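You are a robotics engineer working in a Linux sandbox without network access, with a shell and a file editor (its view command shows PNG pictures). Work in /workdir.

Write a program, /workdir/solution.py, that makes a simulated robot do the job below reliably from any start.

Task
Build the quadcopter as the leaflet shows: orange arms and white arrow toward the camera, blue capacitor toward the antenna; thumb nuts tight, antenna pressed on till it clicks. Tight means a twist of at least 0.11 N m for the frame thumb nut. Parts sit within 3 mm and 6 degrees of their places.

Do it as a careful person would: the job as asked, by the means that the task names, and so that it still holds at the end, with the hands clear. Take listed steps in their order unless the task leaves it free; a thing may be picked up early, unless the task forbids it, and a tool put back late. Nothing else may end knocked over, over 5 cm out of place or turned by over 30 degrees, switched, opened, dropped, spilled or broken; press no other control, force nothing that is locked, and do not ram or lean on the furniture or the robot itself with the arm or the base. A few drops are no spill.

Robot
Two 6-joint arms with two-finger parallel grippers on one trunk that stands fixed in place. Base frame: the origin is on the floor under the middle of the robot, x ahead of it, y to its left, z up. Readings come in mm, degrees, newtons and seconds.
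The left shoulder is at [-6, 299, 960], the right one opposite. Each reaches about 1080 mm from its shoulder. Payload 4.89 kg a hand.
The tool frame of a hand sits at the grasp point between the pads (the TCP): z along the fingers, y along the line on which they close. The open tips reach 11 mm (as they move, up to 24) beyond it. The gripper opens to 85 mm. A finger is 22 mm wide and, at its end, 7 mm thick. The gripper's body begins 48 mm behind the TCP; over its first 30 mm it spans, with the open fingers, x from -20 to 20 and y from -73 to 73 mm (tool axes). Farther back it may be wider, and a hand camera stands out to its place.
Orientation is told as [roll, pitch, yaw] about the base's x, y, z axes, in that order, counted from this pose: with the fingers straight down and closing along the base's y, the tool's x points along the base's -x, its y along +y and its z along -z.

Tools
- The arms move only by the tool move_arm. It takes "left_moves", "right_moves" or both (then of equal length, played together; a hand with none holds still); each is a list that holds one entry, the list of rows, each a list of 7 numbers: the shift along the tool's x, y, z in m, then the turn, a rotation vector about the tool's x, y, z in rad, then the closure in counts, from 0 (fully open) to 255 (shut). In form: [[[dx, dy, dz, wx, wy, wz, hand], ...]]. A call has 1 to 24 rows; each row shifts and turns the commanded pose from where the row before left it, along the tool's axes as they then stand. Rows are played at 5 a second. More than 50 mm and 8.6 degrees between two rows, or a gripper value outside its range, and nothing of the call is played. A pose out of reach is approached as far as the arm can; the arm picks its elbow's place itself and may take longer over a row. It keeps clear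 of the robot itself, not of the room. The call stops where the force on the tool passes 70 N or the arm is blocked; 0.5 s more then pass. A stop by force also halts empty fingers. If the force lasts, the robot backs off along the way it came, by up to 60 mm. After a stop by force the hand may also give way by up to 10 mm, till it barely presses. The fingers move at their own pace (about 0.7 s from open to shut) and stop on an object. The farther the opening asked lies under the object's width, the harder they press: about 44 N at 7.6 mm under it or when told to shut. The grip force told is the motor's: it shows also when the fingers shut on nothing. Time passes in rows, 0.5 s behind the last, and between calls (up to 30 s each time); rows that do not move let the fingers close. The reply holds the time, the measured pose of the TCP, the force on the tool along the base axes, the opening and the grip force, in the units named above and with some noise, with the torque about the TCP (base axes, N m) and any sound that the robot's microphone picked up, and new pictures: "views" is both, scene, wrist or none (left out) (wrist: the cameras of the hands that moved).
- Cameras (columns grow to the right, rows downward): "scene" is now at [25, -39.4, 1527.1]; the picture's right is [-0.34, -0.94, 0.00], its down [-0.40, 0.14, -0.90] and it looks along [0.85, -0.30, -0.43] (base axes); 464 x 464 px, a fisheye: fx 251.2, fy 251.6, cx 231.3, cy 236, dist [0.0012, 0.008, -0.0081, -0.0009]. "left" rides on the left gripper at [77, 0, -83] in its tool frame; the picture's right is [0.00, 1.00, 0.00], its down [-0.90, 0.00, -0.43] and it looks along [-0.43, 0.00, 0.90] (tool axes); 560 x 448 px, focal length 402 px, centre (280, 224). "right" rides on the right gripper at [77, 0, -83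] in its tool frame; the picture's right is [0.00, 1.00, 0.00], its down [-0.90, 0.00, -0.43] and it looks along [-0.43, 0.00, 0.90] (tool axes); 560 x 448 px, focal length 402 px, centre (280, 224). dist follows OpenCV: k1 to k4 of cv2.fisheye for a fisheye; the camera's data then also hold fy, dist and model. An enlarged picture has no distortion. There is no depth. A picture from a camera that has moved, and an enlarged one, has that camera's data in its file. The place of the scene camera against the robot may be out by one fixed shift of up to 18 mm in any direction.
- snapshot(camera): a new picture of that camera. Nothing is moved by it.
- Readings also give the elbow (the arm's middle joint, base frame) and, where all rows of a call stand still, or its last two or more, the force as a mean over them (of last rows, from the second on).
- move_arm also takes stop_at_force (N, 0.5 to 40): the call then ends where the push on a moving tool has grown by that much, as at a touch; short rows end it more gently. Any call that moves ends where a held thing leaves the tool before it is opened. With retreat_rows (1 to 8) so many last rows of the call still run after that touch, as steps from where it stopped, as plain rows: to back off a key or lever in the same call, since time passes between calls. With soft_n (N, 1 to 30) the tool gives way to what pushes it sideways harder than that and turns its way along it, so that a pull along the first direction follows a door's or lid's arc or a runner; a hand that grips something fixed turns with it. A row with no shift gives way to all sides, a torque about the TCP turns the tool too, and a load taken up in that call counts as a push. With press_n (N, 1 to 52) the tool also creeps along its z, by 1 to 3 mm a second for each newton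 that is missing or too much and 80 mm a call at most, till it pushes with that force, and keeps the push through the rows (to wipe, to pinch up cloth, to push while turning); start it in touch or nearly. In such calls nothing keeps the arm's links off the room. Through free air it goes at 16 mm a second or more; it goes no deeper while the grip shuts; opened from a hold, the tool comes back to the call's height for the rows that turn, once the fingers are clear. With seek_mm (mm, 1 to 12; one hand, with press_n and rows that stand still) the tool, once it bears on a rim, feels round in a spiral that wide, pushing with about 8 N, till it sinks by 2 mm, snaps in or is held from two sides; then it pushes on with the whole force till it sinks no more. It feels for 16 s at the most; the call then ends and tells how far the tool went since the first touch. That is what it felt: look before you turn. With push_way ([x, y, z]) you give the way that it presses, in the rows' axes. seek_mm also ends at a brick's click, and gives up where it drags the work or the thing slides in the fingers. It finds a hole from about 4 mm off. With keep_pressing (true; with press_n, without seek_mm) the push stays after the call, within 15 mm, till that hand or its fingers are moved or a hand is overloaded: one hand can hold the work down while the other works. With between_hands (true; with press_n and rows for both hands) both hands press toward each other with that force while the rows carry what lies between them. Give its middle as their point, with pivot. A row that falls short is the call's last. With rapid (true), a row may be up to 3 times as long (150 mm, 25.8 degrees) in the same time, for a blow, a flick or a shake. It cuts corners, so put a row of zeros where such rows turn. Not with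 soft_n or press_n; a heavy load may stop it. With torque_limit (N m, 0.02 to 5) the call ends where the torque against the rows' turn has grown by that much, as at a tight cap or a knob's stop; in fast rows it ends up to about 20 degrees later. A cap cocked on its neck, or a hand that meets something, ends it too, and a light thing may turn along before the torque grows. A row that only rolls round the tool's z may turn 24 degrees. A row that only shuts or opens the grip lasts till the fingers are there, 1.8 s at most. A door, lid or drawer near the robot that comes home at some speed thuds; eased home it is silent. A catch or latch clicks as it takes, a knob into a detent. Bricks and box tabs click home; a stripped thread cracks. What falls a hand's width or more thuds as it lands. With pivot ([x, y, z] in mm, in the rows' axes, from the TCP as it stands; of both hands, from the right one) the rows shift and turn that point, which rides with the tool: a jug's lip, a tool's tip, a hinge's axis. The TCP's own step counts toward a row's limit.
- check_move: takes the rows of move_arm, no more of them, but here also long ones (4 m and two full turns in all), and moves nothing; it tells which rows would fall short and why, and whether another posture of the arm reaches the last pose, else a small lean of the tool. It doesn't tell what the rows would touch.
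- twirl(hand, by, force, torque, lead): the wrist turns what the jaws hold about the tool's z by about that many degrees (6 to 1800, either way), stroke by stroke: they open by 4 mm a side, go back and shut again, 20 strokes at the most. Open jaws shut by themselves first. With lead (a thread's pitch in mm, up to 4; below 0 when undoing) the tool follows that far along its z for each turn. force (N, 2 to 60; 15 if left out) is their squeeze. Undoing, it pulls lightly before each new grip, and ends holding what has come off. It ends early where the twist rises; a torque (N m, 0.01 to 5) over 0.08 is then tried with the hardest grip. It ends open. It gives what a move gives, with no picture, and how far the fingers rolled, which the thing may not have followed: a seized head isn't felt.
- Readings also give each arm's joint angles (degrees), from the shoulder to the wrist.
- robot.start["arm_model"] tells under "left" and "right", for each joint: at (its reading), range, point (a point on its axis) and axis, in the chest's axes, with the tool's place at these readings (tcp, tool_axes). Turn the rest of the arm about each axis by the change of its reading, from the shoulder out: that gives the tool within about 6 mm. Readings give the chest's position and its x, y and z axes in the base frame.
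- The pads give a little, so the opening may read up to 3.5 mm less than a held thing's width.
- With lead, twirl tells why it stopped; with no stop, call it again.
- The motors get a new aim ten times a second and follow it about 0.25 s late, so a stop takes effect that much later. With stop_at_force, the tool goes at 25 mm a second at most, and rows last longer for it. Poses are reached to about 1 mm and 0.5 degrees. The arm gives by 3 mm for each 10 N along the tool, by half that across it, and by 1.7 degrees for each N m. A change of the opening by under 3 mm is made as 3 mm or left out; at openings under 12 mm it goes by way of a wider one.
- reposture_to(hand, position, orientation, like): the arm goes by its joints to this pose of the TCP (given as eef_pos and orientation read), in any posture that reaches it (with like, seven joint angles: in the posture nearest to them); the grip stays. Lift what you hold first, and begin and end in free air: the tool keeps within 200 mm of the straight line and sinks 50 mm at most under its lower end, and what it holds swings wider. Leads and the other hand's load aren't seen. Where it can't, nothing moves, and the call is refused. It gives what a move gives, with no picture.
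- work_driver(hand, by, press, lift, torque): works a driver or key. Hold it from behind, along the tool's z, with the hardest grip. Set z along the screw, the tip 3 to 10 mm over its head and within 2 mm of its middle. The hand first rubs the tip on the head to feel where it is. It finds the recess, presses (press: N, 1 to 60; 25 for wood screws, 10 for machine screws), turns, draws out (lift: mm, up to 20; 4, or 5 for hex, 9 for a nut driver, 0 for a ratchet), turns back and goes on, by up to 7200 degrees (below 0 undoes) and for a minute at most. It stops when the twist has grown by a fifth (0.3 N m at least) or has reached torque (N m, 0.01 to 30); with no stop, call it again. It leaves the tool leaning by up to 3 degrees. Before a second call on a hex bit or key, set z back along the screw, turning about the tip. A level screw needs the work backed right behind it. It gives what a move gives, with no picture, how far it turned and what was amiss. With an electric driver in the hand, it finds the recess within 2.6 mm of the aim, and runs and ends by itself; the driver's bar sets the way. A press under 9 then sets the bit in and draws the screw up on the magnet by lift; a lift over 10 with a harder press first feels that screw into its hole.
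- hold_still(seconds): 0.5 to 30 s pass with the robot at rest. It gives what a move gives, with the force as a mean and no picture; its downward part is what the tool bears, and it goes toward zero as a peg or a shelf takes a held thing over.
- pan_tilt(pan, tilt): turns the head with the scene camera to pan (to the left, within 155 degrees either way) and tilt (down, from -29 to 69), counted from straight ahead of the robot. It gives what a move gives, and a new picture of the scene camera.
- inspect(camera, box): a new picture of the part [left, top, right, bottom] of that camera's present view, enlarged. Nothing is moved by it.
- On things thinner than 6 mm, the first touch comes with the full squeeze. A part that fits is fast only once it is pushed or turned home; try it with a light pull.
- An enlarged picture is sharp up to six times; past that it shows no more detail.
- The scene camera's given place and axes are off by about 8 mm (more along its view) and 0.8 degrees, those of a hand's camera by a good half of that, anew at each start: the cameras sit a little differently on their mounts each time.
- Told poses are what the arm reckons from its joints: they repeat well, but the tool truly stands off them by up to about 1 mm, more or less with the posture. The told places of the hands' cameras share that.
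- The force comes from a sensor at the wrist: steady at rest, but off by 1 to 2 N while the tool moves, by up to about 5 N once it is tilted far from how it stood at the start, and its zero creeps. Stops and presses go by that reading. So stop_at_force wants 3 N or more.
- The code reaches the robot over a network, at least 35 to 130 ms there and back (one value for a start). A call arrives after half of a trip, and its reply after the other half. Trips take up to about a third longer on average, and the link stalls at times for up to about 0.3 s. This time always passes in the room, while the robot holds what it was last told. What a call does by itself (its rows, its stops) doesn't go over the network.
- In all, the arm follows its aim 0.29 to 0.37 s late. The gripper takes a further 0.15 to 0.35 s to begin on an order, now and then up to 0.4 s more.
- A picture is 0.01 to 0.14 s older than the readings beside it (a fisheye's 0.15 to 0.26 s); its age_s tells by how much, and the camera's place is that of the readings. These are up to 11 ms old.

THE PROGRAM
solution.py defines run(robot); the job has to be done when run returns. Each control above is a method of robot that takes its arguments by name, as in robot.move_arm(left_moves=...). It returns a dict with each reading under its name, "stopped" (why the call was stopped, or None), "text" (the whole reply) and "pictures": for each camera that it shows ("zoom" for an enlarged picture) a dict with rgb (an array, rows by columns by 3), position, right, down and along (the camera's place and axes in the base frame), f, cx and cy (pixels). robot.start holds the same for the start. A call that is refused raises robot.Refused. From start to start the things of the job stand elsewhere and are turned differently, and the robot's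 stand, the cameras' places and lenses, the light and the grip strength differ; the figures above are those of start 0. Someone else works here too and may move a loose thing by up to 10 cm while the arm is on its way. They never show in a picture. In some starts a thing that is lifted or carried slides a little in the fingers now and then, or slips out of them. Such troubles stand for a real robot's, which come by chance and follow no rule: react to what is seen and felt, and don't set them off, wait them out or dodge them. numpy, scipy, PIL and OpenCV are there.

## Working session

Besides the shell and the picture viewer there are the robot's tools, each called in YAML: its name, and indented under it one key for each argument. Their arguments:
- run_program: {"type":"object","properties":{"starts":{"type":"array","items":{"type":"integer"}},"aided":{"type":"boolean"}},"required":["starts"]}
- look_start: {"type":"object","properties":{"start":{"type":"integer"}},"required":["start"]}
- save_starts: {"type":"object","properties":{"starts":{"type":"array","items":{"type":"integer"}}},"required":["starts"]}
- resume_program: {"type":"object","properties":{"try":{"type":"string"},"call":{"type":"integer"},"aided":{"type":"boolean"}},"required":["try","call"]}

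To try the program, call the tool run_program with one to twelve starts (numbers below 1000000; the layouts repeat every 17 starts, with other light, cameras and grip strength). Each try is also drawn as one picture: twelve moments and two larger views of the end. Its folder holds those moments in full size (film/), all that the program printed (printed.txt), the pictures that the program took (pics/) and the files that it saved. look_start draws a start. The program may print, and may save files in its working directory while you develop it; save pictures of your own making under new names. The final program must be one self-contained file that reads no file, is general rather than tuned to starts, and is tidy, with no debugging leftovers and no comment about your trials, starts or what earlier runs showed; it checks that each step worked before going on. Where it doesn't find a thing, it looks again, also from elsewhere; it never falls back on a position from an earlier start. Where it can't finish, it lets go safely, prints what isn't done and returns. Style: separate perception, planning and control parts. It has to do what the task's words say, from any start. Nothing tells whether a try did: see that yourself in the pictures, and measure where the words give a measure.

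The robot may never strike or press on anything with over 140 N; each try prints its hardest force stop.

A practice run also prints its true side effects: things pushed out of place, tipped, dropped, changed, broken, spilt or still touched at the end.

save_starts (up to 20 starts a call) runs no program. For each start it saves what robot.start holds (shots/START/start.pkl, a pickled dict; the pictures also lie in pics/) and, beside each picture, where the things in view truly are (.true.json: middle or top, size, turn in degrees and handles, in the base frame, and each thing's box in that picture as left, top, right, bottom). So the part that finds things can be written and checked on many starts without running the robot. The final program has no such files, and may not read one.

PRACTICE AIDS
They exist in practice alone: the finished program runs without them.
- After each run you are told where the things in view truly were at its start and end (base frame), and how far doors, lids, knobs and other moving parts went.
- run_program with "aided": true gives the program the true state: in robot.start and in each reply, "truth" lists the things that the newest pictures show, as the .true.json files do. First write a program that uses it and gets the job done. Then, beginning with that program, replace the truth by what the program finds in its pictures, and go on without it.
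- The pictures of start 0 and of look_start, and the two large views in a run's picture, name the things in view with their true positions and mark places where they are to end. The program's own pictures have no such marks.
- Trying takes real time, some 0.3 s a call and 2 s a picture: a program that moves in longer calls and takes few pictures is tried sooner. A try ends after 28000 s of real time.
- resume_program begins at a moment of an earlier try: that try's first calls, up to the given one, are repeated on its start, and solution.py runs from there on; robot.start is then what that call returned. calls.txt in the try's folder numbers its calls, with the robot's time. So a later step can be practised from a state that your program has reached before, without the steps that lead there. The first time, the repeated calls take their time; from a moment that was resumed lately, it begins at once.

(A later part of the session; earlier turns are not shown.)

```bash
cd /workdir && cat src/i_handling.py src/j_job.py
```

```text
NUDGES = (0, 0, 1, -1, 2, -2)   # along the tool's x, the way in which a single view is least sure
THREAD_PITCH = 0.7
NUT_START = 5.2                 # a nut that stops no higher than this over its seat has met the thread
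TIGHT, TIGHT_ENOUGH = 0.19, 0.14    # N m
DRAG_FORCE = 5.0
GIVE = 0.3                      # mm for each newton that the arm pushes with


class Handler:
    """Picks parts up, sets them down and fits them."""

    def __init__(self, arms, scout):
        self.arms, self.scout, self.bench = arms, scout, arms.bench

    def take(self, transfer):
        """Picks the part up, if it lies as the plan needs it; tells whether it did."""
        hand, grip, part = transfer.hand, transfer.grip, transfer.part
        part.pose = transfer.start
        if not self.scout.examine(hand, part, grip):
            return False
        tool, relief = part.pose @ grip.tool, Relief(self.bench.bodies(but=[part]))
        if np.isinf(tool_costs(hand.kinematics, relief, tool[None], grip.width, transfer.play)[0]):
            return False

        def backed_off(length):
            """The grip's pose, moved up in the plane of the pads."""
            return shift(*length * unit(UP - tool[2, 1] * tool[:3, 1])) @ tool

        if np.linalg.norm((backed_off(55) - hand.aim)[:2, 3]) > 2 or angle_between(tool, hand.aim) > 3:
            self.arms.travel(hand, backed_off(55))
        hand.set_opening(grip.width + 2 * transfer.play)
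        if not hand.feel(backed_off(2 * bool(grip.plunge)), 5, 4) and grip.plunge:
            hand.feel(backed_off(-grip.plunge), 1, 3)
        log(" down", fmte(inverse(tool) @ hand.pose), hand.force)  #dev
        if hand.pose[2, 3] - tool[2, 3] > 2.5:
            raise Trouble(f"the fingers met something beside the {part.kind.name}")
        hand.set_opening(0)
        log(" shut", hand.opening, fmte(inverse(tool) @ hand.pose), hand.force)  #dev
        if not hand.grips(grip.width):
            hand.set_opening(max(hand.opening, grip.width) + 2 * RELEASE_PLAY)
            raise Trouble(f"the fingers did not close on the {part.kind.name}")
        hand.load = Load(part, grip, inverse(hand.pose) @ part.pose)
        hand.load.in_hand[1, 3] = inverse(grip.tool)[1, 3]
        self.bench.loose.remove(part)
        self.bench.held.append(part)
        DEV['robot'].lifting(hand)  #dev
        hand.move([raised(hand.aim, 30)], 15)
        self.measure_load(hand, hand.close_view())
        return True

    def measure_load(self, hand, view):
        hand.check_load()
        self.bench.measure_held(hand.load.part, view)
        hand.note_load()

    def measure_drone_and_load(self, hand, view):
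        if not self.bench.measure_drone(view):
            raise Trouble("the drone is not where it was")
        self.measure_load(hand, view)

    def let_go(self, hand):
        """Opens the fingers and lifts them off."""
        load, hand.load = hand.load, None
        load.part.pose = hand.pose @ load.in_hand
        self.bench.held.remove(load.part)
        self.bench.loose.append(load.part)
        hand.set_opening(load.grip.width + 2 * RELEASE_PLAY)
        hand.move([raised(hand.aim, 45)], 12)

    def lower_and_let_go(self, hand, tool):
        DEV['drop'] = None  #dev
        touched = hand.feel(raised(tool, 3 + hand.load.grip.plunge), 4, 3) or hand.feel(raised(tool, -5), 1, 3)
        log(" set", touched, fmte(inverse(tool) @ hand.pose), hand.force)  #dev
        self.let_go(hand)

    def set_down(self, hand, goal):
        """Sets the held part down at the goal, once a look has shown that the place is still free."""
        part = hand.load.part
        self.arms.travel(hand, raised(hand.load.tool_for(goal), 40))
        view = hand.wide_view()
        self.measure_load(hand, view)
        self.bench.review([view])
        points = place(goal, part.kind.rough_skin)
        if Relief(self.bench.loose).height(points, 3).max() > TABLE_Z + 1:
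            raise Trouble(f"something lies where the {part.kind.name} was to go")
        hand.move([raised(hand.load.tool_for(goal), hand.aim[2, 3] - hand.load.tool_for(goal)[2, 3])])
        self.lower_and_let_go(hand, hand.load.tool_for(goal))

    def drag(self, move):
        """Draws a part along with the fingertips, and looks where it has got to."""
        hand, part = move.hand, move.part
        hand.set_opening(0)
        self.arms.travel(hand, raised(move.tool, 30))
        if hand.feel(raised(move.tool, 4), 4, 3) or hand.feel(raised(move.tool, -5), 1, 3):
            hand.follow([raised(hand.aim, -DRAG_FORCE * GIVE)], pause=1)
            log(" pressed", fmte(inverse(move.tool) @ hand.pose), hand.force)  #dev
            hand.feel(shift(*move.way) @ hand.aim, 3, 15)
            log(" dragged", (hand.pose - move.tool)[:3, 3], hand.force)  #dev
        hand.mishaps.append(move.tool)
        hand.move([raised(hand.aim, 45)], 12)
        self.bench.loose.remove(part)
        self.scout.look_for(part.kind, part.centre + move.way / 2)

    def empty(self, hand):
        """Sets down what the hand still holds, and forgets a part that it has lost."""
        load = hand.load
        if load:
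            hand.wait()
        if load and hand.opening < 2:
            hand.load = None
            self.bench.held.remove(load.part)
        elif load:
            load.grip = replace(load.grip, width=hand.opening)
            goal = Planner(self.bench, load.part).resting_place(hand, load.grip)
            if goal is None:
                raise Impasse(f"there is no room to set the {load.part.kind.name} down")
            self.arms.travel(hand, raised(goal @ load.grip.tool, 25))
            self.lower_and_let_go(hand, goal @ load.grip.tool)

    def insert(self, hand, seat):
        """Slides the held part down over its pins; tells how high over its seat it has come to rest."""
        bench, load = self.bench, hand.load
        kind = load.part.kind

        def tool_at(level):
            return raised(load.tool_for(levelled(bench.site) @ seat), level)

        above = max(kind.slide + 4, STUD_TOP + 8 - seat[2, 3]) + 25
        self.arms.travel(hand, tool_at(above), aside=65)
        self.measure_drone_and_load(hand, hand.close_view(place(bench.site, BOTTOM_PLATE.vertices)))
        self.arms.travel(hand, tool_at(above))
        if hand.feel(tool_at(kind.slide + 6), 5, 5):
            raise Trouble(f"the {kind.name} met something on the way to its pins")
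        height = kind.slide
        for attempt, nudge in enumerate(NUDGES):
            hand.move([tool_at(height + 3)])
            view = hand.close_view(place(bench.site @ seat, kind.vertices), 50)
            if attempt:
                self.measure_drone_and_load(hand, view)
            bench.measure_together(load.part, view)
            hand.note_load()
            sideways = nudge * unit(hand.pose[:3, 0] * (1, 1, 0))
            hand.line_up(shift(*sideways) @ tool_at(height + 1.5), load.in_hand[:3, 3])
            DEV['drop'] = None  #dev
            for level, stride in ((height - 3, 1), (2.5, 3), (-5, 1)):
                touched = level < height and hand.feel(shift(*sideways) @ tool_at(level), stride, 5 + attempt)
                if touched:
                    break
            height = hand.pose[2, 3] - tool_at(0)[2, 3]
            log(" insert", kind.name, attempt, touched, "at", height, fmte(inverse(bench.site @ seat) @ hand.pose @ load.in_hand), hand.force)  #dev
            if height < (NUT_START if kind is NUT else 2.2):
                return height
        if height < kind.slide - 3:
            return height
        raise Trouble(f"the {kind.name} does not go onto its pins")

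    def regrip(self, hand, level, roll):
        """Lets go of a nut, rolls back, and grips it again with the TCP at this height."""
        rows = [hand.row(shift(z=-1.5))]
        hand.aim_fingers(25)
        hand.play(rows + [hand.row(STILL)] + hand.rows_rolling_to(roll) + [hand.row(STILL)])
        idle_twist = hand.twist
        rows = [hand.row(shift(z=hand.pose[2, 3] - level)), hand.row(STILL)]
        hand.aim_fingers(0)
        hand.play(rows + [hand.row(STILL)])
        hand.aim = hand.pose
        hand.check_load()
        return idle_twist

    def screw_down(self, hand, seat, height):
        """Runs the held nut down its stud stroke by stroke, then tightens it in small steps. The hand presses
        down while it turns, so that the drone does not turn along."""
        level = TABLE_Z + seat[2, 3] + 4 + fingertip(hand.opening)
        turned, stops = 0.0, 0
        for _ in range(14):
            start = hand.roll
            stopped = hand.play([hand.row(shift(z=2.2))] + hand.rows_rolling_to(165), torque_limit=0.09)
            turned, stops = turned + hand.roll - start, stops + 1 if stopped else 0
            log("  stroke", round(turned), (stopped or "")[:70], hand.pose[2, 3] - level, hand.force, hand.twist, hand.opening)  #dev
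            if stops and turned > 1800 or stops > 1:
                break
            self.regrip(hand, level + max(height - turned / 360 * THREAD_PITCH, 0), -165)
        for _ in range(3):
            idle_twist, twists = self.regrip(hand, level, min(hand.roll, 0)), [0.0]
            hand.play([hand.row(shift(z=3.5)), hand.row(STILL)])
            while np.mean(twists[-2:]) < TIGHT and len(twists) < 20:
                hand.play([hand.row(turn("z", 3))] * 2)
                twists.append(hand.twist - idle_twist)
            log("  tighten", np.round(twists, 2), idle_twist, hand.pose[2, 3] - level, hand.force, hand.opening)  #dev
            hand.play([hand.row(shift(z=-2))])
            hand.aim = hand.pose
            if np.mean(sorted(twists)[-3:]) >= TIGHT_ENOUGH:
                return True
        self.let_go(hand)
        raise Impasse("a thumb nut does not come tight")

    def press_home(self, hand):
        """Presses the held antenna straight down, a little harder each time; tells whether it has clicked."""
        idle, clicked = hand.force[2], False
        while not clicked and hand.force[2] - idle < 32 and distance(hand.aim, hand.pose) < 14:
            hand.follow([raised(hand.aim, -1.5)], 0.8, pause=1)
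            clicked = bool(hand.heard)
            log("  press", hand.heard, hand.pose[2, 3], hand.force)  #dev
        hand.follow([raised(hand.aim, max(hand.force[2] - idle, 0) * GIVE)], 2)
        return clicked

    def fit(self, hand, seat):
        """Fits the held part, lets go of it and checks that it is home."""
        part = hand.load.part
        height = self.insert(hand, seat)
        if part.kind is NUT:
            home = self.screw_down(hand, seat, height)
            self.let_go(hand)
        elif part.kind is ANTENNA:
            home = self.press_home(hand)
            self.let_go(hand)
        else:
            self.let_go(hand)
            points = [*place(self.bench.site @ seat, part.kind.vertices), *place(self.bench.site, at_height(STUDS, 0))]
            home = self.bench.is_seated(part, seat, hand.close_view(points, 50))
        if not home:
            self.bench.loose.remove(part)
            raise Trouble(f"the {part.kind.name} has not gone home")
        self.bench.add_to_drone(part, seat)


# ======================================================================================================
# The job
# ======================================================================================================

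class Job:
    """Takes the leaflet's steps in their order, and tries again where one goes wrong."""

    def __init__(self, robot):
        self.refused = robot.Refused
        self.bench = Bench()
        self.arms = Arms(robot, self.bench)
        self.scout = Scout(self.arms)
        self.handler = Handler(self.arms, self.scout)
        self.move = None    # the one under way
        DEV['job'] = self  #dev

    def build(self):
        self.persist(self.scout.survey, attempts=4)
        dump(self, 'survey')  #dev
        self.persist(self.place_bottom_plate)
        for kind, seat in LEAFLET_STEPS:
            log("=== step", len(self.bench.fitted), kind.name); dump(self, len(self.bench.fitted)); DEV['troubles'] = DEV['drops'] = 0  #dev
            self.persist(self.advance, kind, seat)
        self.persist(self.inspect)

    def persist(self, step, *arguments, attempts=30):
        """Repeats a step till it tells that it is done, and puts things straight after each trouble."""
        troubled = False
        for _ in range(attempts):
            try:
                if troubled:
                    self.recover()
                    troubled = False
                if step(*arguments):
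                    return
            except (Trouble, self.refused) as trouble:
                print(f"Trying again: {trouble}.")
                log("TROUBLE", trouble)  #dev
                DEV['troubles'] = DEV.get('troubles', 0) + 1  #dev
                if DEV['troubles'] > DEV.get('limit', 6): raise Impasse("dev limit")  #dev
                if not troubled:
                    self.note_mishap()
                troubled = True
        raise Impasse("too many tries")

    def recover(self):
        """Empties the hands, and looks at how things lie where the trouble arose."""
        spot = self.move and self.move.hand.pose[:3, 3]
        for hand in self.arms.hands:
            if hand.pose[2, 3] < TABLE_Z + 130:
                hand.follow([raised(hand.pose, 40)], 12)
            self.handler.empty(hand)
        if self.move:
            self.scout.look_for(self.move.part.kind, spot)
            self.move = None

    def note_mishap(self):
        """Has the planner shun the pose at which the move has failed, unless the part has merely slipped."""
        move = self.move
        if isinstance(move, Drag):
            move.hand.mishaps.append(move.tool)
        elif move and (not move.hand.load or move.hand.grips(move.grip.width)):
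            move.hand.mishaps.append((move.goal if move.hand.load else move.start) @ move.grip.tool)

    def carry_out(self, move):
        """Tells whether the move has fitted its part."""
        self.move, site, fitted = move, self.bench.site, len(self.bench.fitted)
        dump(self, 'c%d' % DEV['robot'].n)  #dev
        log("plan", move.part.kind.name, move.hand.side, move.cost, fmt(move.part.pose), *(("DRAG", fmt(move.tool), move.way.round()) if isinstance(move, Drag) else (move.final, fmt(move.goal), "grip", move.grip.width, fmte(inverse(FINGERS_DOWN) @ move.grip.tool), move.play)))  #dev
        if isinstance(move, Drag):
            self.handler.drag(move)
        elif self.handler.take(move):
            if move.final:
                self.handler.fit(move.hand, inverse(site) @ move.goal)
            else:
                self.handler.set_down(move.hand, move.goal)
        self.move = None
        return len(self.bench.fitted) > fitted

    def place_bottom_plate(self):
        """Brings the bottom plate to where the drone has room, unless it lies there already."""
        bench, hand = self.bench, self.arms.right
        self.scout.find(BOTTOM_PLATE)
        plate = bench.of_kind(BOTTOM_PLATE)[-1]
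        for bench.site in building_sites(bench, plate, hand.kinematics)[:20]:
            if np.allclose(bench.site, plate.pose):
                bench.add_to_drone(plate, np.eye(4))
                return True
            move = (clearing(bench, self.arms.hands, on_site(bench))
                    or Planner(bench, plate).direct(hand, bench.site, BOTTOM_PLATE.grips))
            if move:
                return self.carry_out(move)
        raise Impasse("the bottom plate cannot be brought to a free place")

    def advance(self, kind, seat):
        """Makes one move toward a step of the leaflet; tells whether the step is done."""
        bench = self.bench
        self.scout.find(kind)
        for part in bench.of_kind(kind):
            if kind not in (NUT, ANTENNA) and kind.alike(part.pose, bench.site @ seat, 2, 3):   # fallen into place
                log("fell into place")  #dev
                bench.add_to_drone(part, seat)
                return True
        move = next_move(bench, self.arms.right, self.arms.left, kind, seat)
        if move:
            return self.carry_out(move)
        spot = bench.of_kind(kind)[0].centre
        dump(self, 'noway%d' % DEV['robot'].n)  #dev
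        bench.forget(kind)
        self.scout.look_for(kind, spot)
        raise Trouble(f"there is no way to grip the {kind.name}")

    def inspect(self):
        for part in self.scout.inspect_drone():
            print(f"Not seen in its place: {part.kind.name}.")
        return True

    def withdraw(self):
        """Sets down what is still held and takes both hands away."""
        for hand, _ in itertools.product(self.arms.hands, range(3)):
            try:
                self.handler.empty(hand)
                self.arms.park(hand, self.arms.relief())
            except (Trouble, Impasse, self.refused) as trouble:
                print(f"While withdrawing: {trouble}.")


def run(robot):
    robot = Spy(robot)  #dev
    job = Job(robot)
    try:
        job.build()
        print("The quadcopter is built.")
    except Impasse as impasse:
        steps = [BOTTOM_PLATE] + [kind for kind, _ in LEAFLET_STEPS]
        print(f"Stopped: {impasse}. Not fitted:", ", ".join(kind.name for kind in steps[len(job.bench.fitted):]))
    job.withdraw()
```

```bash
cd /workdir && cat src/d_bench.py src/cd_searching.py
```

```text
@dataclass(eq=False)
class Part(Body):
    """A part of the kit. Its seat is its pose on the bottom plate, once it has been fitted."""
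    seat: np.ndarray = None

    @property
    def kind(self):
        return self.shape

    def at(self, new_pose):
        return Part(self.shape, new_pose)

    def near(self, other, margin=0.0):
        """Whether its middle lies within the span of the other part."""
        return np.linalg.norm(self.centre - other.centre) < other.kind.radius + margin


MOTOR_ARMS = (ORANGE_ARM, TEAL_ARM)
GOOD_FIT, FAIR_FIT, ROUGH_FIT = 0.75, 0.5, 0.35     # supports


class Bench:
    """What is known of the things on the bench."""

    def __init__(self):
        self.outline = None     # of the mat, as lines that have it on their negative side
        self.fixtures = []      # the trays and the leaflet
        self.loose = []
        self.held = []
        self.fitted = []
        self.site = None        # the pose of the drone's bottom plate
        self.drone_shape = None

    def drone(self):
        return Body(self.drone_shape, self.site)

    def bodies(self, but=()):
        return ([self.drone()] if self.fitted else []) + [b for b in self.fixtures + self.loose if b not in but]

    def of_kind(self, *kinds):
        return [part for part in self.loose if part.kind in kinds]

    def count(self):
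        return Counter(part.kind for part in self.loose + self.held + self.fitted)

    def missing(self):
        return KIT - self.count()

    def forget(self, kind):
        """Drops the loose parts of this kind and their neighbours, so that they are looked for afresh."""
        parts = self.of_kind(kind)
        self.loose = [other for other in self.loose if not any(part.near(other, 40) for part in parts)]

    def add_to_drone(self, part, seat):
        """From now on the part is seen as one with the bottom plate. Arms have too much play to steer by."""
        pieces = self.drone_shape.pieces if self.fitted else []
        self.drone_shape = Shape(pieces + [piece.moved(seat, part.kind not in MOTOR_ARMS) for piece in part.pieces])
        self.loose.remove(part)
        self.fitted.append(part)
        part.seat = seat

    def floor(self, points):
        """The height of the mat, or of a tray's floor, under the points."""
        heights = np.full(np.shape(points)[:-1], TABLE_Z)
        for tray in (body for body in self.fixtures if body.shape is not LEAFLET):
            local = (np.asarray(points)[..., :2] - tray.pose[:2, 3]) @ tray.pose[:2, :2]
            heights = np.where((np.abs(local) < tray.shape.high[:2]).all(-1), TABLE_Z + TRAY_FLOOR, heights)
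        return heights

    # ---- Finding things by their colours ----

    def map_out(self, views):
        """Starts afresh from views of the whole bench, with the mat, the trays and the leaflet."""
        mosaic = Mosaic(views)
        trays = [mosaic.tray(ARM_TRAY, 1), mosaic.tray(PLATE_TRAY, -1)]
        self.outline, self.fixtures, self.loose = mosaic.outline(), [*trays, mosaic.leaflet(trays)], []
        for tray in trays:
            fit = fit_body(tray, views, belief((4, 4, 0.1), (0.05, 0.05, 2)), (6, 3, 1.5))
            log("   tray", fmt(tray.pose), fmt(fit.pose), fit.support)  #dev
            tray.pose = fit.pose

    def sight(self, view):
        """A sight of the view in which the leaflet and the things in the hands are left out."""
        sight = Sight(view, self.outline)
        for body in self.held + [body for body in self.fixtures if body.shape is LEAFLET]:
            sight.blank_out(body)
        return sight

    def locate(self, sight, kind, pixel):
        """Matches for a part of this kind that shows its key colour at about this pixel: one for each way in which
        it may rest, the best first."""
        found = []
        for rest in kind.rests:
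            key = place(rest, kind.key.centre)
            floor = self.floor(sight.view.on_plane(pixel, TABLE_Z + key[2])) + kind.perch
            spot = shift(*sight.view.on_plane(pixel, floor + key[2]))
            span = 360 // len(kind.turns) if lean(rest) % 180 < 45 else 360
            step = 12 if span > 90 else 0
            poses = [spot @ turn("z", angle) @ shift(*-key) @ rest for angle in range(0, span, step or span)]
            found.append(sight.best_match(kind, poses, np.clip(kind.key.radius, 8, 45), step))
        return sorted(found, key=lambda match: -match.merit * (1 if lean(match.pose) > 45 else 1.25))

    def discover(self, sights, kinds, known):
        """Finds parts of these kinds in what is not yet explained, the clearest first, as far as the kit has them."""
        found, tried = [], {}
        while True:
            wanted = KIT - Counter(part.kind for part in known + found)
            options = {}
            for sight, kind in itertools.product(sights, (kind for kind in kinds if wanted[kind])):
                for patch in sight.patches(kind):
                    if (sight, kind, patch) not in tried:
                        tried[sight, kind, patch] = self.locate(sight, kind, np.array(patch))[0]
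                        m = tried[sight, kind, patch]  #dev
                        log("   cand", sights.index(sight), kind.name, fmt(m.pose), "g", m.gain, "a", m.agreement, "b", m.bare, "k", m.key, "s", m.in_sight, m.merit) if DEV.get('v') else 0  #dev
                    if tried[sight, kind, patch].convincing:
                        options[sight, kind, patch] = tried[sight, kind, patch]
            if not options:
                return found
            sight, kind, _ = best = max(options, key=lambda option: options[option].merit)
            part = Part(kind, options[best].pose)
            tried[best] = sight.match(part)
            if tried[best].merit > 0.9 * options[best].merit and tried[best].convincing:
                found.append(part)
                for other in (other for other in sights if other.view.faces(part)):
                    other.claim(part.at(other.match(part, 0 if other is sight else 10).pose))
                tried[best] = Match(part.pose)

    def track_drone(self, sights):
        """Looks for the drone all round its site if it is no longer there."""
        match, sight = max(((sight.match(self.drone(), 5), sight) for sight in sights), key=lambda m: m[0].in_sight)
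        if match.in_sight > 0.5 and not match.present:
            poses = [spun(self.site, self.drone_shape.centre, angle) for angle in range(0, 360, 10)]
            match = sight.best_match(self.drone_shape, poses, 120, 10)
            log("   drone tracked", fmt(self.site), fmt(match.pose), match)  #dev
            if match.in_sight > 0.5 and match.present:
                self.site = match.pose

    def review(self, views, kinds=tuple(KIT)):
        """Brings the loose parts in line with some views: keeps those that they confirm, drops those that are
        gone and adds new ones of these kinds."""
        sights = [self.sight(view) for view in views]
        if self.fitted:
            self.track_drone(sights)
            for sight in sights:
                sight.blank_out(self.drone())
        confirmed, doubtful = self.confirm(sights)
        known = self.fitted + self.held + confirmed
        new = self.discover(sights, [kind for kind in kinds if kind in MOTOR_ARMS], known)
        new += self.discover(sights, [kind for kind in kinds if kind not in MOTOR_ARMS], known + new)
        for part, other in itertools.product(list(new), doubtful):
            if part in new and part.kind is other.kind and part.near(other):
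                new[new.index(part)], other.pose = other, part.kind.turned_like(part.pose, other.pose)
        self.loose = [part for part in self.loose if part not in new] + new
        for part in new:
            fit = self.measure(part, [view for view in views if view.faces(part)])
            log("   new", part.kind.name, fmt(part.pose), fmt(fit.pose), fit.support, fit.length)  #dev
            part.pose = fit.pose if fit.support > ROUGH_FIT else part.pose
            if part not in doubtful and self.is_phantom(part, fit, doubtful):
                log("   one too many")  #dev
                self.loose.remove(part)

    def is_phantom(self, part, fit, doubtful):
        """Whether a newly found part is more likely a patch of colour on something else."""
        if self.count()[part.kind] > KIT[part.kind]:
            return fit.support < GOOD_FIT or fit.length < 25 or any(part.near(other) for other in doubtful)
        return fit.length < 20 and any(part.near(other) for other in self.loose if other is not part)

    def confirm(self, sights):
        """Drops the loose parts whose places are bare; gives those that are there and those that are in doubt."""
        confirmed, doubtful = [], []
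        for part in list(self.loose):
            seen = {sight: sight.match(part, 4) for sight in sights if sight.view.faces(part)}
            best = max(seen.values(), key=lambda match: match.in_sight, default=Match(part.pose))
            if best.in_sight > 0.3 and not best.present:
                log("   doubtful", part.kind.name, fmt(part.pose), best.in_sight, best.agreement, best.bare)  #dev
                if best.bare > 0.45 * best.in_sight or self.count()[part.kind] > KIT[part.kind]:
                    self.loose.remove(part)
                else:
                    doubtful.append(part)
                continue
            if best.in_sight > 0.3:
                confirmed.append(part)
            if best.in_sight > 0.8 and distance(best.pose, part.pose) > 2:
                part.pose = best.pose
            for sight, match in seen.items():
                sight.claim(part.at(match.pose))
        return confirmed, doubtful

    # ---- Measuring things by their edges ----

    def resting(self, part):
        """The part as it would rest on the floor under it, and how firmly to believe in that pose."""
        kind = part.kind
        ups = np.array([(rest @ spin)[2, :3] for rest in kind.rests for spin in kind.turns]) @ part.pose[:3, :3].T
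        frame = pose(part.centre, aligning(ups[ups[:, 2].argmax()], UP)) @ shift(*-part.centre) @ part.pose
        foot = place(frame, kind.foot or kind.centre)
        firmness = belief((8, 8, 0.2), (0.1, 2 if kind.foot else 0.1, 5), turn("z", heading(frame)), foot - frame[:3, 3])
        return part.at(raised(frame, self.floor(foot) - place(frame, kind.vertices)[:, 2].min())), firmness

    def measure(self, part, views, guess=None):
        """The fit of a loose part: resting on the floor, unless it fits clearly better in another way."""
        others, body = self.bodies(but=[part]), Part(part.kind, part.pose if guess is None else guess)
        firmness = belief(4, 5, lever=body.centre - body.pose[:3, 3])
        free = fit_body(body, views, firmness, (5, 3, 1.5, 0.8, 0.5), others)
        body, firmness = self.resting(Part(part.kind, free.pose))
        rests = fit_body(body, views, firmness, (2.5, 1.2, 0.6), others)
        log("     measure", part.kind.name, "free", fmt(free.pose), free.support, "rest", fmt(rests.pose), rests.support, rests.length)  #dev
        margin = 0.08 if free.support > GOOD_FIT or part.kind.perch or part.kind.foot else 0.2
        return free if free.support > rests.support + margin else rests

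    def identify(self, part, views):
        """The fit of a part however it may lie: as it is thought to, unless another pose nearby explains the
        edges and the colours clearly better. Without a pose, the part is looked for anywhere."""
        def allowed(frames):
            centres = place_all(frames, kind.centre[None])[:, 0]
            near = part.pose is None or np.linalg.norm((centres - part.centre)[:, :2], axis=1) < kind.radius + 10
            return near & (lowest_points(kind, frames) > self.floor(centres) - 6)

        def merit(fit):
            return fit.support * fit.length * max(sum(clue.scores(kind, fit.pose[None])[0] for clue in clues), 0)

        kind, clues = part.kind, [Clues(self.sight(view), self.bodies(but=[part])) for view in views]
        fits = [] if part.pose is None else [self.measure(part, views)]
        for guess in likely_poses(kind, clues, allowed):
            if not any(fit.support > GOOD_FIT and kind.alike(guess, fit.pose, 4, 15) for fit in fits):
                fits.append(self.measure(part, views, guess))
        log("    merits", [round(merit(f) / 1000) for f in fits])  #dev
        best = max(fits, key=lambda fit: merit(fit) * (1.1 if fit is fits[0] else 1), default=Fit(None, 0.0, 0.0))
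        if kind is not NUT or not fits:
            return best
        reverse = self.measure(part, views, best.pose @ shift(*kind.centre) @ UPSIDE_DOWN @ shift(*-kind.centre))
        collar_first, top_first = sorted((best, reverse), key=lambda fit: views[-1].seen_from(fit.pose)[2])
        if abs(views[-1].seen_from(best.pose)[2]) < END_ON:
            return max(best, reverse, key=merit)
        return collar_first if shows_collar(views, collar_first.pose) else top_first

    def scrutinise(self, views):
        """Reviews the views, then makes sure of the parts that are new and searches for those still missing."""
        known = list(self.loose)
        self.review(views)
        for view in views if self.fitted else ():
            if self.sight(view).match(self.drone()).in_sight > 0.7 and self.measure_drone(view):
                break
        for part in [part for part in self.loose if part not in known]:
            self.loose.remove(part)
            self.admit(part, [view for view in views if view.faces(part)])
        self.search_missing(views)

    def search_missing(self, views):
        for kind in self.missing().elements():
            self.admit(Part(kind, None), views)

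    def admit(self, part, views):
        """Takes the part in among the loose ones if the views clearly show it, and it is none that is known."""
        fit, kind = self.identify(part, views), part.kind
        taken = [other.pose for other in self.of_kind(kind)] + [self.site @ p.seat for p in self.fitted if p.kind is kind]
        log("   admit", kind.name, fit.pose is not None and fmt(fit.pose), fit.support, fit.length)  #dev
        if fit.support > FAIR_FIT and fit.length > kind.radius and not any(kind.alike(fit.pose, p, 8, 30) for p in taken):
            part.pose = fit.pose
            self.loose.append(part)
            log("   ADMITTED", truth_of(part)); show("admit", views[:3], [part], self.bodies(but=[part]))  #dev

    def measure_drone(self, view):
        """Measures where the drone stands, taking it to be level; tells whether it was found."""
        for reaches in ((6, 3, 1.5), (2, 1, 0.5)):
            level = shift(*self.site[:2, 3], TABLE_Z) @ turn("z", heading(self.site))
            fit = fit_body(self.drone().at(level), [view], belief((4, 4, 0.15), (0.05, 0.05, 4)), reaches,
                           self.held + self.loose)
            self.site = fit.pose if fit.support > FAIR_FIT else self.site
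        log(" drone", fmt(fit.pose), fit.support, fit.length)  #dev
        show("drone", [view], [self.drone().at(fit.pose)], self.held)  #dev
        return fit.support > FAIR_FIT

    def measure_held(self, part, view):
        """Measures a part in the fingers. If it has slid between them, it is looked for in their plane."""
        tool, others = view.hand.pose, self.bodies()
        tilt = 0.2 if part.kind.round else 1.5
        fit = fit_body(part, [view], belief((0.7, 0.4, 0.4), (0.5, tilt, 0.5), tool), (1.5, 0.8, 0.5), others)
        log(" held", fmte(inverse(tool) @ fit.pose @ inverse(part.pose) @ tool), fit.support, fit.length)  #dev
        if fit.support < GOOD_FIT:
            pads = tool @ shift(z=15)
            firmness = belief((3, 0.4, 3), (0.5, 6, 0.5), tool, pads[:3, 3] - part.pose[:3, 3])
            slides = [pads @ shift(x, 0, z) @ turn("y", angle) @ inverse(pads)
                      for x, z, angle in itertools.product((-4, 0, 4), (0, 4), (-8, 0, 8))]
            slid = max((fit_body(part.at(slide @ part.pose), [view], firmness, (3, 1.5, 0.8, 0.5), others)
                        for slide in slides), key=lambda option: option.support)
            log("   slid?", fmte(inverse(pads) @ slid.pose @ inverse(part.pose) @ pads), slid.support, slid.length)  #dev
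            fit = slid if slid.support > fit.support + 0.12 else fit
        show("held", [view], [part.at(fit.pose)], others)  #dev
        if fit.support < FAIR_FIT:
            raise Trouble(f"the {part.kind.name} does not sit in the fingers as it should")
        part.pose = fit.pose

    def measure_together(self, part, view):
        """Measures the drone and the part above it in one view, so that the camera's errors cancel."""
        beliefs = [belief((0.7, 0.7, 0.15), (0.05, 0.05, 0.5)),
                   belief((0.5, 0.3, 0.3), (0.3, 0.1 if part.kind.round else 0.7, 0.3), view.hand.pose)]
        drone, held = fit_bodies([self.drone(), part], [view], beliefs, (1.5, 0.8, 0.5))
        log(" hover drone", fmte(inverse(self.site) @ drone.pose), drone.support, drone.length, "part", fmte(inverse(view.hand.pose) @ held.pose @ inverse(part.pose) @ view.hand.pose), held.support, held.length)  #dev
        show("hover", [view], [self.drone().at(drone.pose), part.at(held.pose)])  #dev
        self.site, part.pose = drone.pose, held.pose
        return min(drone.support, held.support)

    def is_seated(self, part, seat, view):
        """Whether the view shows the part all the way down on its pins."""
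        beliefs = [belief((1, 1, 0.15), (0.05, 0.05, 1)), belief((1, 1, 2), (0.7, 0.7, 1.5), self.site)]
        drone, fit = fit_bodies([self.drone(), part.at(self.site @ seat)], [view], beliefs, (2.5, 1.2, 0.6))
        log(" seated", part.kind.name, fmte(inverse(drone.pose @ seat) @ fit.pose), fit.support, fit.length, "drone", fmt(drone.pose), drone.support, drone.length)  #dev
        show("seated", [view], [part.at(fit.pose), self.drone().at(drone.pose)])  #dev
        self.site, part.pose = drone.pose if drone.support > FAIR_FIT else self.site, fit.pose
        miss = (fit.pose - self.site @ seat)[:3, 3]
        return fit.support > FAIR_FIT and np.linalg.norm(miss[:2]) < 2 and miss[2] < 2.5

    def out_of_place(self, views):
        """The parts on the outside of the drone that none of the views shows in their places."""
        sights = [self.sight(view) for view in views]
        parts = [part for part in self.fitted if part.kind in (*MOTOR_ARMS, TOP_PLATE, NUT, ANTENNA)]
        log(" final", [(p.kind.name, [round(float(s.match(p.at(self.site @ p.seat), 2).key), 2) for s in sights]) for p in parts])  #dev
        return [part for part in parts
                if not any(sight.match(part.at(self.site @ part.seat), 2).key > 0.4 for sight in sights)]

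    def calibrate(self, part, views):
        """Fits the camera's mount so that all views agree on where a part rests. The last view is the new one."""
        match = self.sight(views[-1]).match(part, 20)
        if not match.present or len(views) > 1 and distance(match.pose, part.pose) > 12:
            raise Trouble(f"the {part.kind.name} is not where it was")
        if len(views) == 1:
            part.pose = match.pose
        body, firmness = self.resting(part)
        fit = fit_bodies([body], views, [firmness], (6, 3, 1.5, 0.7), self.bodies(but=[part]), calibrate=True)[0]
        log("   calibrate", len(views), distance(match.pose, part.pose), fmt(fit.pose), fit.support, fmte(views[0].eye.error))  #dev
        part.pose = fit.pose
        return fit.support


# A part that has fallen may lie any way round and on top of anything. It is searched for by its colours
# in several views at once.

DIRECTIONS = unit(thinned(unit(np.random.default_rng(0).normal(size=(5000, 3))), 0.26))
SAMPLES = 160


@lru_cache(maxsize=None)
def aspects(kind):
    """How a part shows from each of the directions: points spread evenly over it, their colours, and its area."""
    points, colours, areas = [], [], []
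    for direction in DIRECTIONS:
        eye, across = kind.centre + 260 * direction, aligning(UP, direction)[:, :2]
        extent = (kind.vertices - kind.centre) @ across * 1.1
        spots = np.random.default_rng(0).uniform(extent.min(0), extent.max(0), (3000, 2))
        rays = unit(kind.centre + spots @ across.T - eye)
        ranges, pieces = cast(eye, rays, [Body(kind, np.eye(4))])
        hits = np.flatnonzero(np.isfinite(ranges))
        chosen = np.resize(hits, SAMPLES)
        points.append(eye + rays[chosen] * ranges[chosen, None])
        colours.append([COLOURS.index(piece.colour) for piece in pieces[chosen]])
        areas.append(np.ptp(extent, axis=0).prod() * len(hits) / len(rays))
    return np.array(points), np.array(colours), np.array(areas)


class Clues:
    """For each colour and pixel of a sight: how much better that colour explains the pixel than the known things."""

    def __init__(self, sight, bodies):
        self.sight, shape = sight, sight.clear.shape
        pixels = np.stack(np.meshgrid(*map(np.arange, shape[::-1])), -1).reshape(-1, 2)
        ranges, pieces = sight.view.cast(sight.to_view(pixels), bodies)
        expected = np.array([piece.colour if piece else "mat" for piece in pieces]).reshape(shape)
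        explained = sight.bare.copy()
        for name in np.unique(expected):
            chance = sum(sight.chances[alike] for alike in PASSES_FOR.get(name, [name]))
            near = cv2.dilate(np.uint8(expected == name), np.ones((3, 3), np.uint8))
            explained = np.maximum(explained, np.minimum(chance, 1) * near)
        self.ranges = ranges.reshape(shape)
        self.gains = np.array([cv2.GaussianBlur((sight.chances[name] - explained) * sight.clear, (0, 0), 1)
                               for name in COLOURS])
        self.gains[:, [0, -1]] = self.gains[:, :, [0, -1]] = 0

    def rays_to(self, colour):
        """Rays to the unexplained pixels of this colour."""
        rows, columns = np.nonzero(self.gains[COLOURS.index(colour)] > 0.4)
        return self.sight.view.rays(self.sight.to_view(np.c_[columns, rows]))

    def scores(self, kind, frames):
        """For each pose of a part, the square mm that it explains, less those that it contradicts."""
        points, colours, areas = aspects(kind)
        eye = self.sight.view.pose[:3, 3]
        toward = np.einsum("ni,nij->nj", eye - frames[:, :3, 3], frames[:, :3, :3]) - kind.centre
        aspect = (toward @ DIRECTIONS.T).argmax(1)
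        world = place_all(frames, points[aspect])
        pixels = np.clip(np.rint(self.sight.project(world)), 0, np.array(self.ranges.shape[::-1]) - 1).astype(int)
        where = pixels[..., 1], pixels[..., 0]
        shown = np.linalg.norm(world - eye, axis=2) < self.ranges[where] + 3
        return (self.gains[(colours[aspect], *where)] * shown).mean(1) * areas[aspect]


def lowest_points(kind, frames):
    return (frames[:, 2, :3] @ kind.vertices.T).min(1) + frames[:, 2, 3]


def scattered_poses(kind, clue, rng, count=5000):
    """Random poses, half of them in the part's usual rests, that put its key colour where the clue shows it."""
    rays = clue.rays_to(kind.key_colour)
    if not len(rays):
        return np.empty((0, 4, 4))
    frames = np.tile(np.eye(4), (count, 1, 1))
    frames[:, :3, :3] = from_vector(rng.uniform(0, 2 * np.pi, (count, 1)) * UP) @ rng.choice(kind.rests, count)[:, :3, :3]
    frames[::2, :3, :3] = Rotation.from_quat(rng.normal(size=(count // 2, 4))).as_matrix()
    anchors = np.einsum("nij,nj->ni", frames[:, :3, :3], rng.choice(kind.key.rough_skin, count))
    heights = anchors[:, 2] - lowest_points(kind, frames) + TABLE_Z + STUD_TOP * rng.random(count) ** 2
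    eye, rays = clue.sight.view.pose[:3, 3], rng.choice(rays, count)
    frames[:, :3, 3] = eye + rays * ((heights - eye[2]) / np.minimum(rays[:, 2], -0.1))[:, None] - anchors
    return frames


def likely_poses(kind, clues, allowed, count=4):
    """The poses that explain the clues best, found by climbing from random ones.
    Allowed tells of poses whether they may be taken."""
    def scores(frames):
        return np.where(allowed(frames), sum(clue.scores(kind, frames) for clue in clues), -np.inf)

    rng = np.random.default_rng()
    frames = np.vstack([scattered_poses(kind, clue, rng) for clue in clues])
    frames = frames[allowed(frames)]
    if not len(frames):
        return []
    values = scores(frames)
    spread = (kind.rough_skin - kind.centre).var(0)
    scales = np.r_[1, 1, 1, (spread.sum() - spread) ** -0.5]
    for stride, number in zip(np.geomspace(8, 1, 30), np.geomspace(120, 24, 30).astype(int)):
        frames = frames[np.argsort(-values)[:number]]
        moves = rng.normal(size=(len(frames) * 16, 6)) * rng.random((len(frames) * 16, 6)) ** 2 * stride * scales
        moves[::16] = 0
        steps = np.tile(np.eye(4), (len(moves), 1, 1))
        steps[:, :3, :3] = from_vector(moves[:, 3:])
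        steps[:, :3, 3] = moves[:, :3] + kind.centre - steps[:, :3, :3] @ kind.centre
        trials = frames[:, None] @ steps.reshape(-1, 16, 4, 4)
        results = scores(trials.reshape(-1, 4, 4)).reshape(-1, 16)
        frames, values = trials[np.arange(len(frames)), results.argmax(1)], results.max(1)
    found = []
    for k in np.argsort(-values):
        if values[k] > max(0.6 * values.max(), 30) and not any(kind.alike(frames[k], other, 6, 25) for other in found):
            found.append(frames[k])
    return found[:count]


END_ON = 0.55   # the cosine from which on an end of a nut faces the camera


def shows_collar(views, frame):
    """Whether a nut at this pose shows the rim of its collar. Its outline alone hardly tells its ends apart."""
    radii, clarities = np.arange(3.6, 7.7, 0.2), []
    for view in (view for view in views if view.seen_from(frame)[2] < -END_ON / 2):
        spokes = at_height(circle(2, sides=48), 0)
        points = spokes[spokes @ view.seen_from(frame) > 0, None] * radii[:, None]
        shades = tone(cv2.remap(view.rgb, np.float32(view.project(place(frame, points))), None, cv2.INTER_LINEAR))
        steps = np.abs(shades[:, 4:, 0] - shades[:, :-4, 0])
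        on_rim, on_face = (np.median(steps[:, ring].max(1)) for ring in (radii[2:-2] > 5.7, radii[2:-2] < 5.3))
        clarities.append(on_rim / (on_face + 0.012))
    log("    collar", np.round(clarities, 1))  #dev
    return sum(clarities) > 2 * len(clarities)
```

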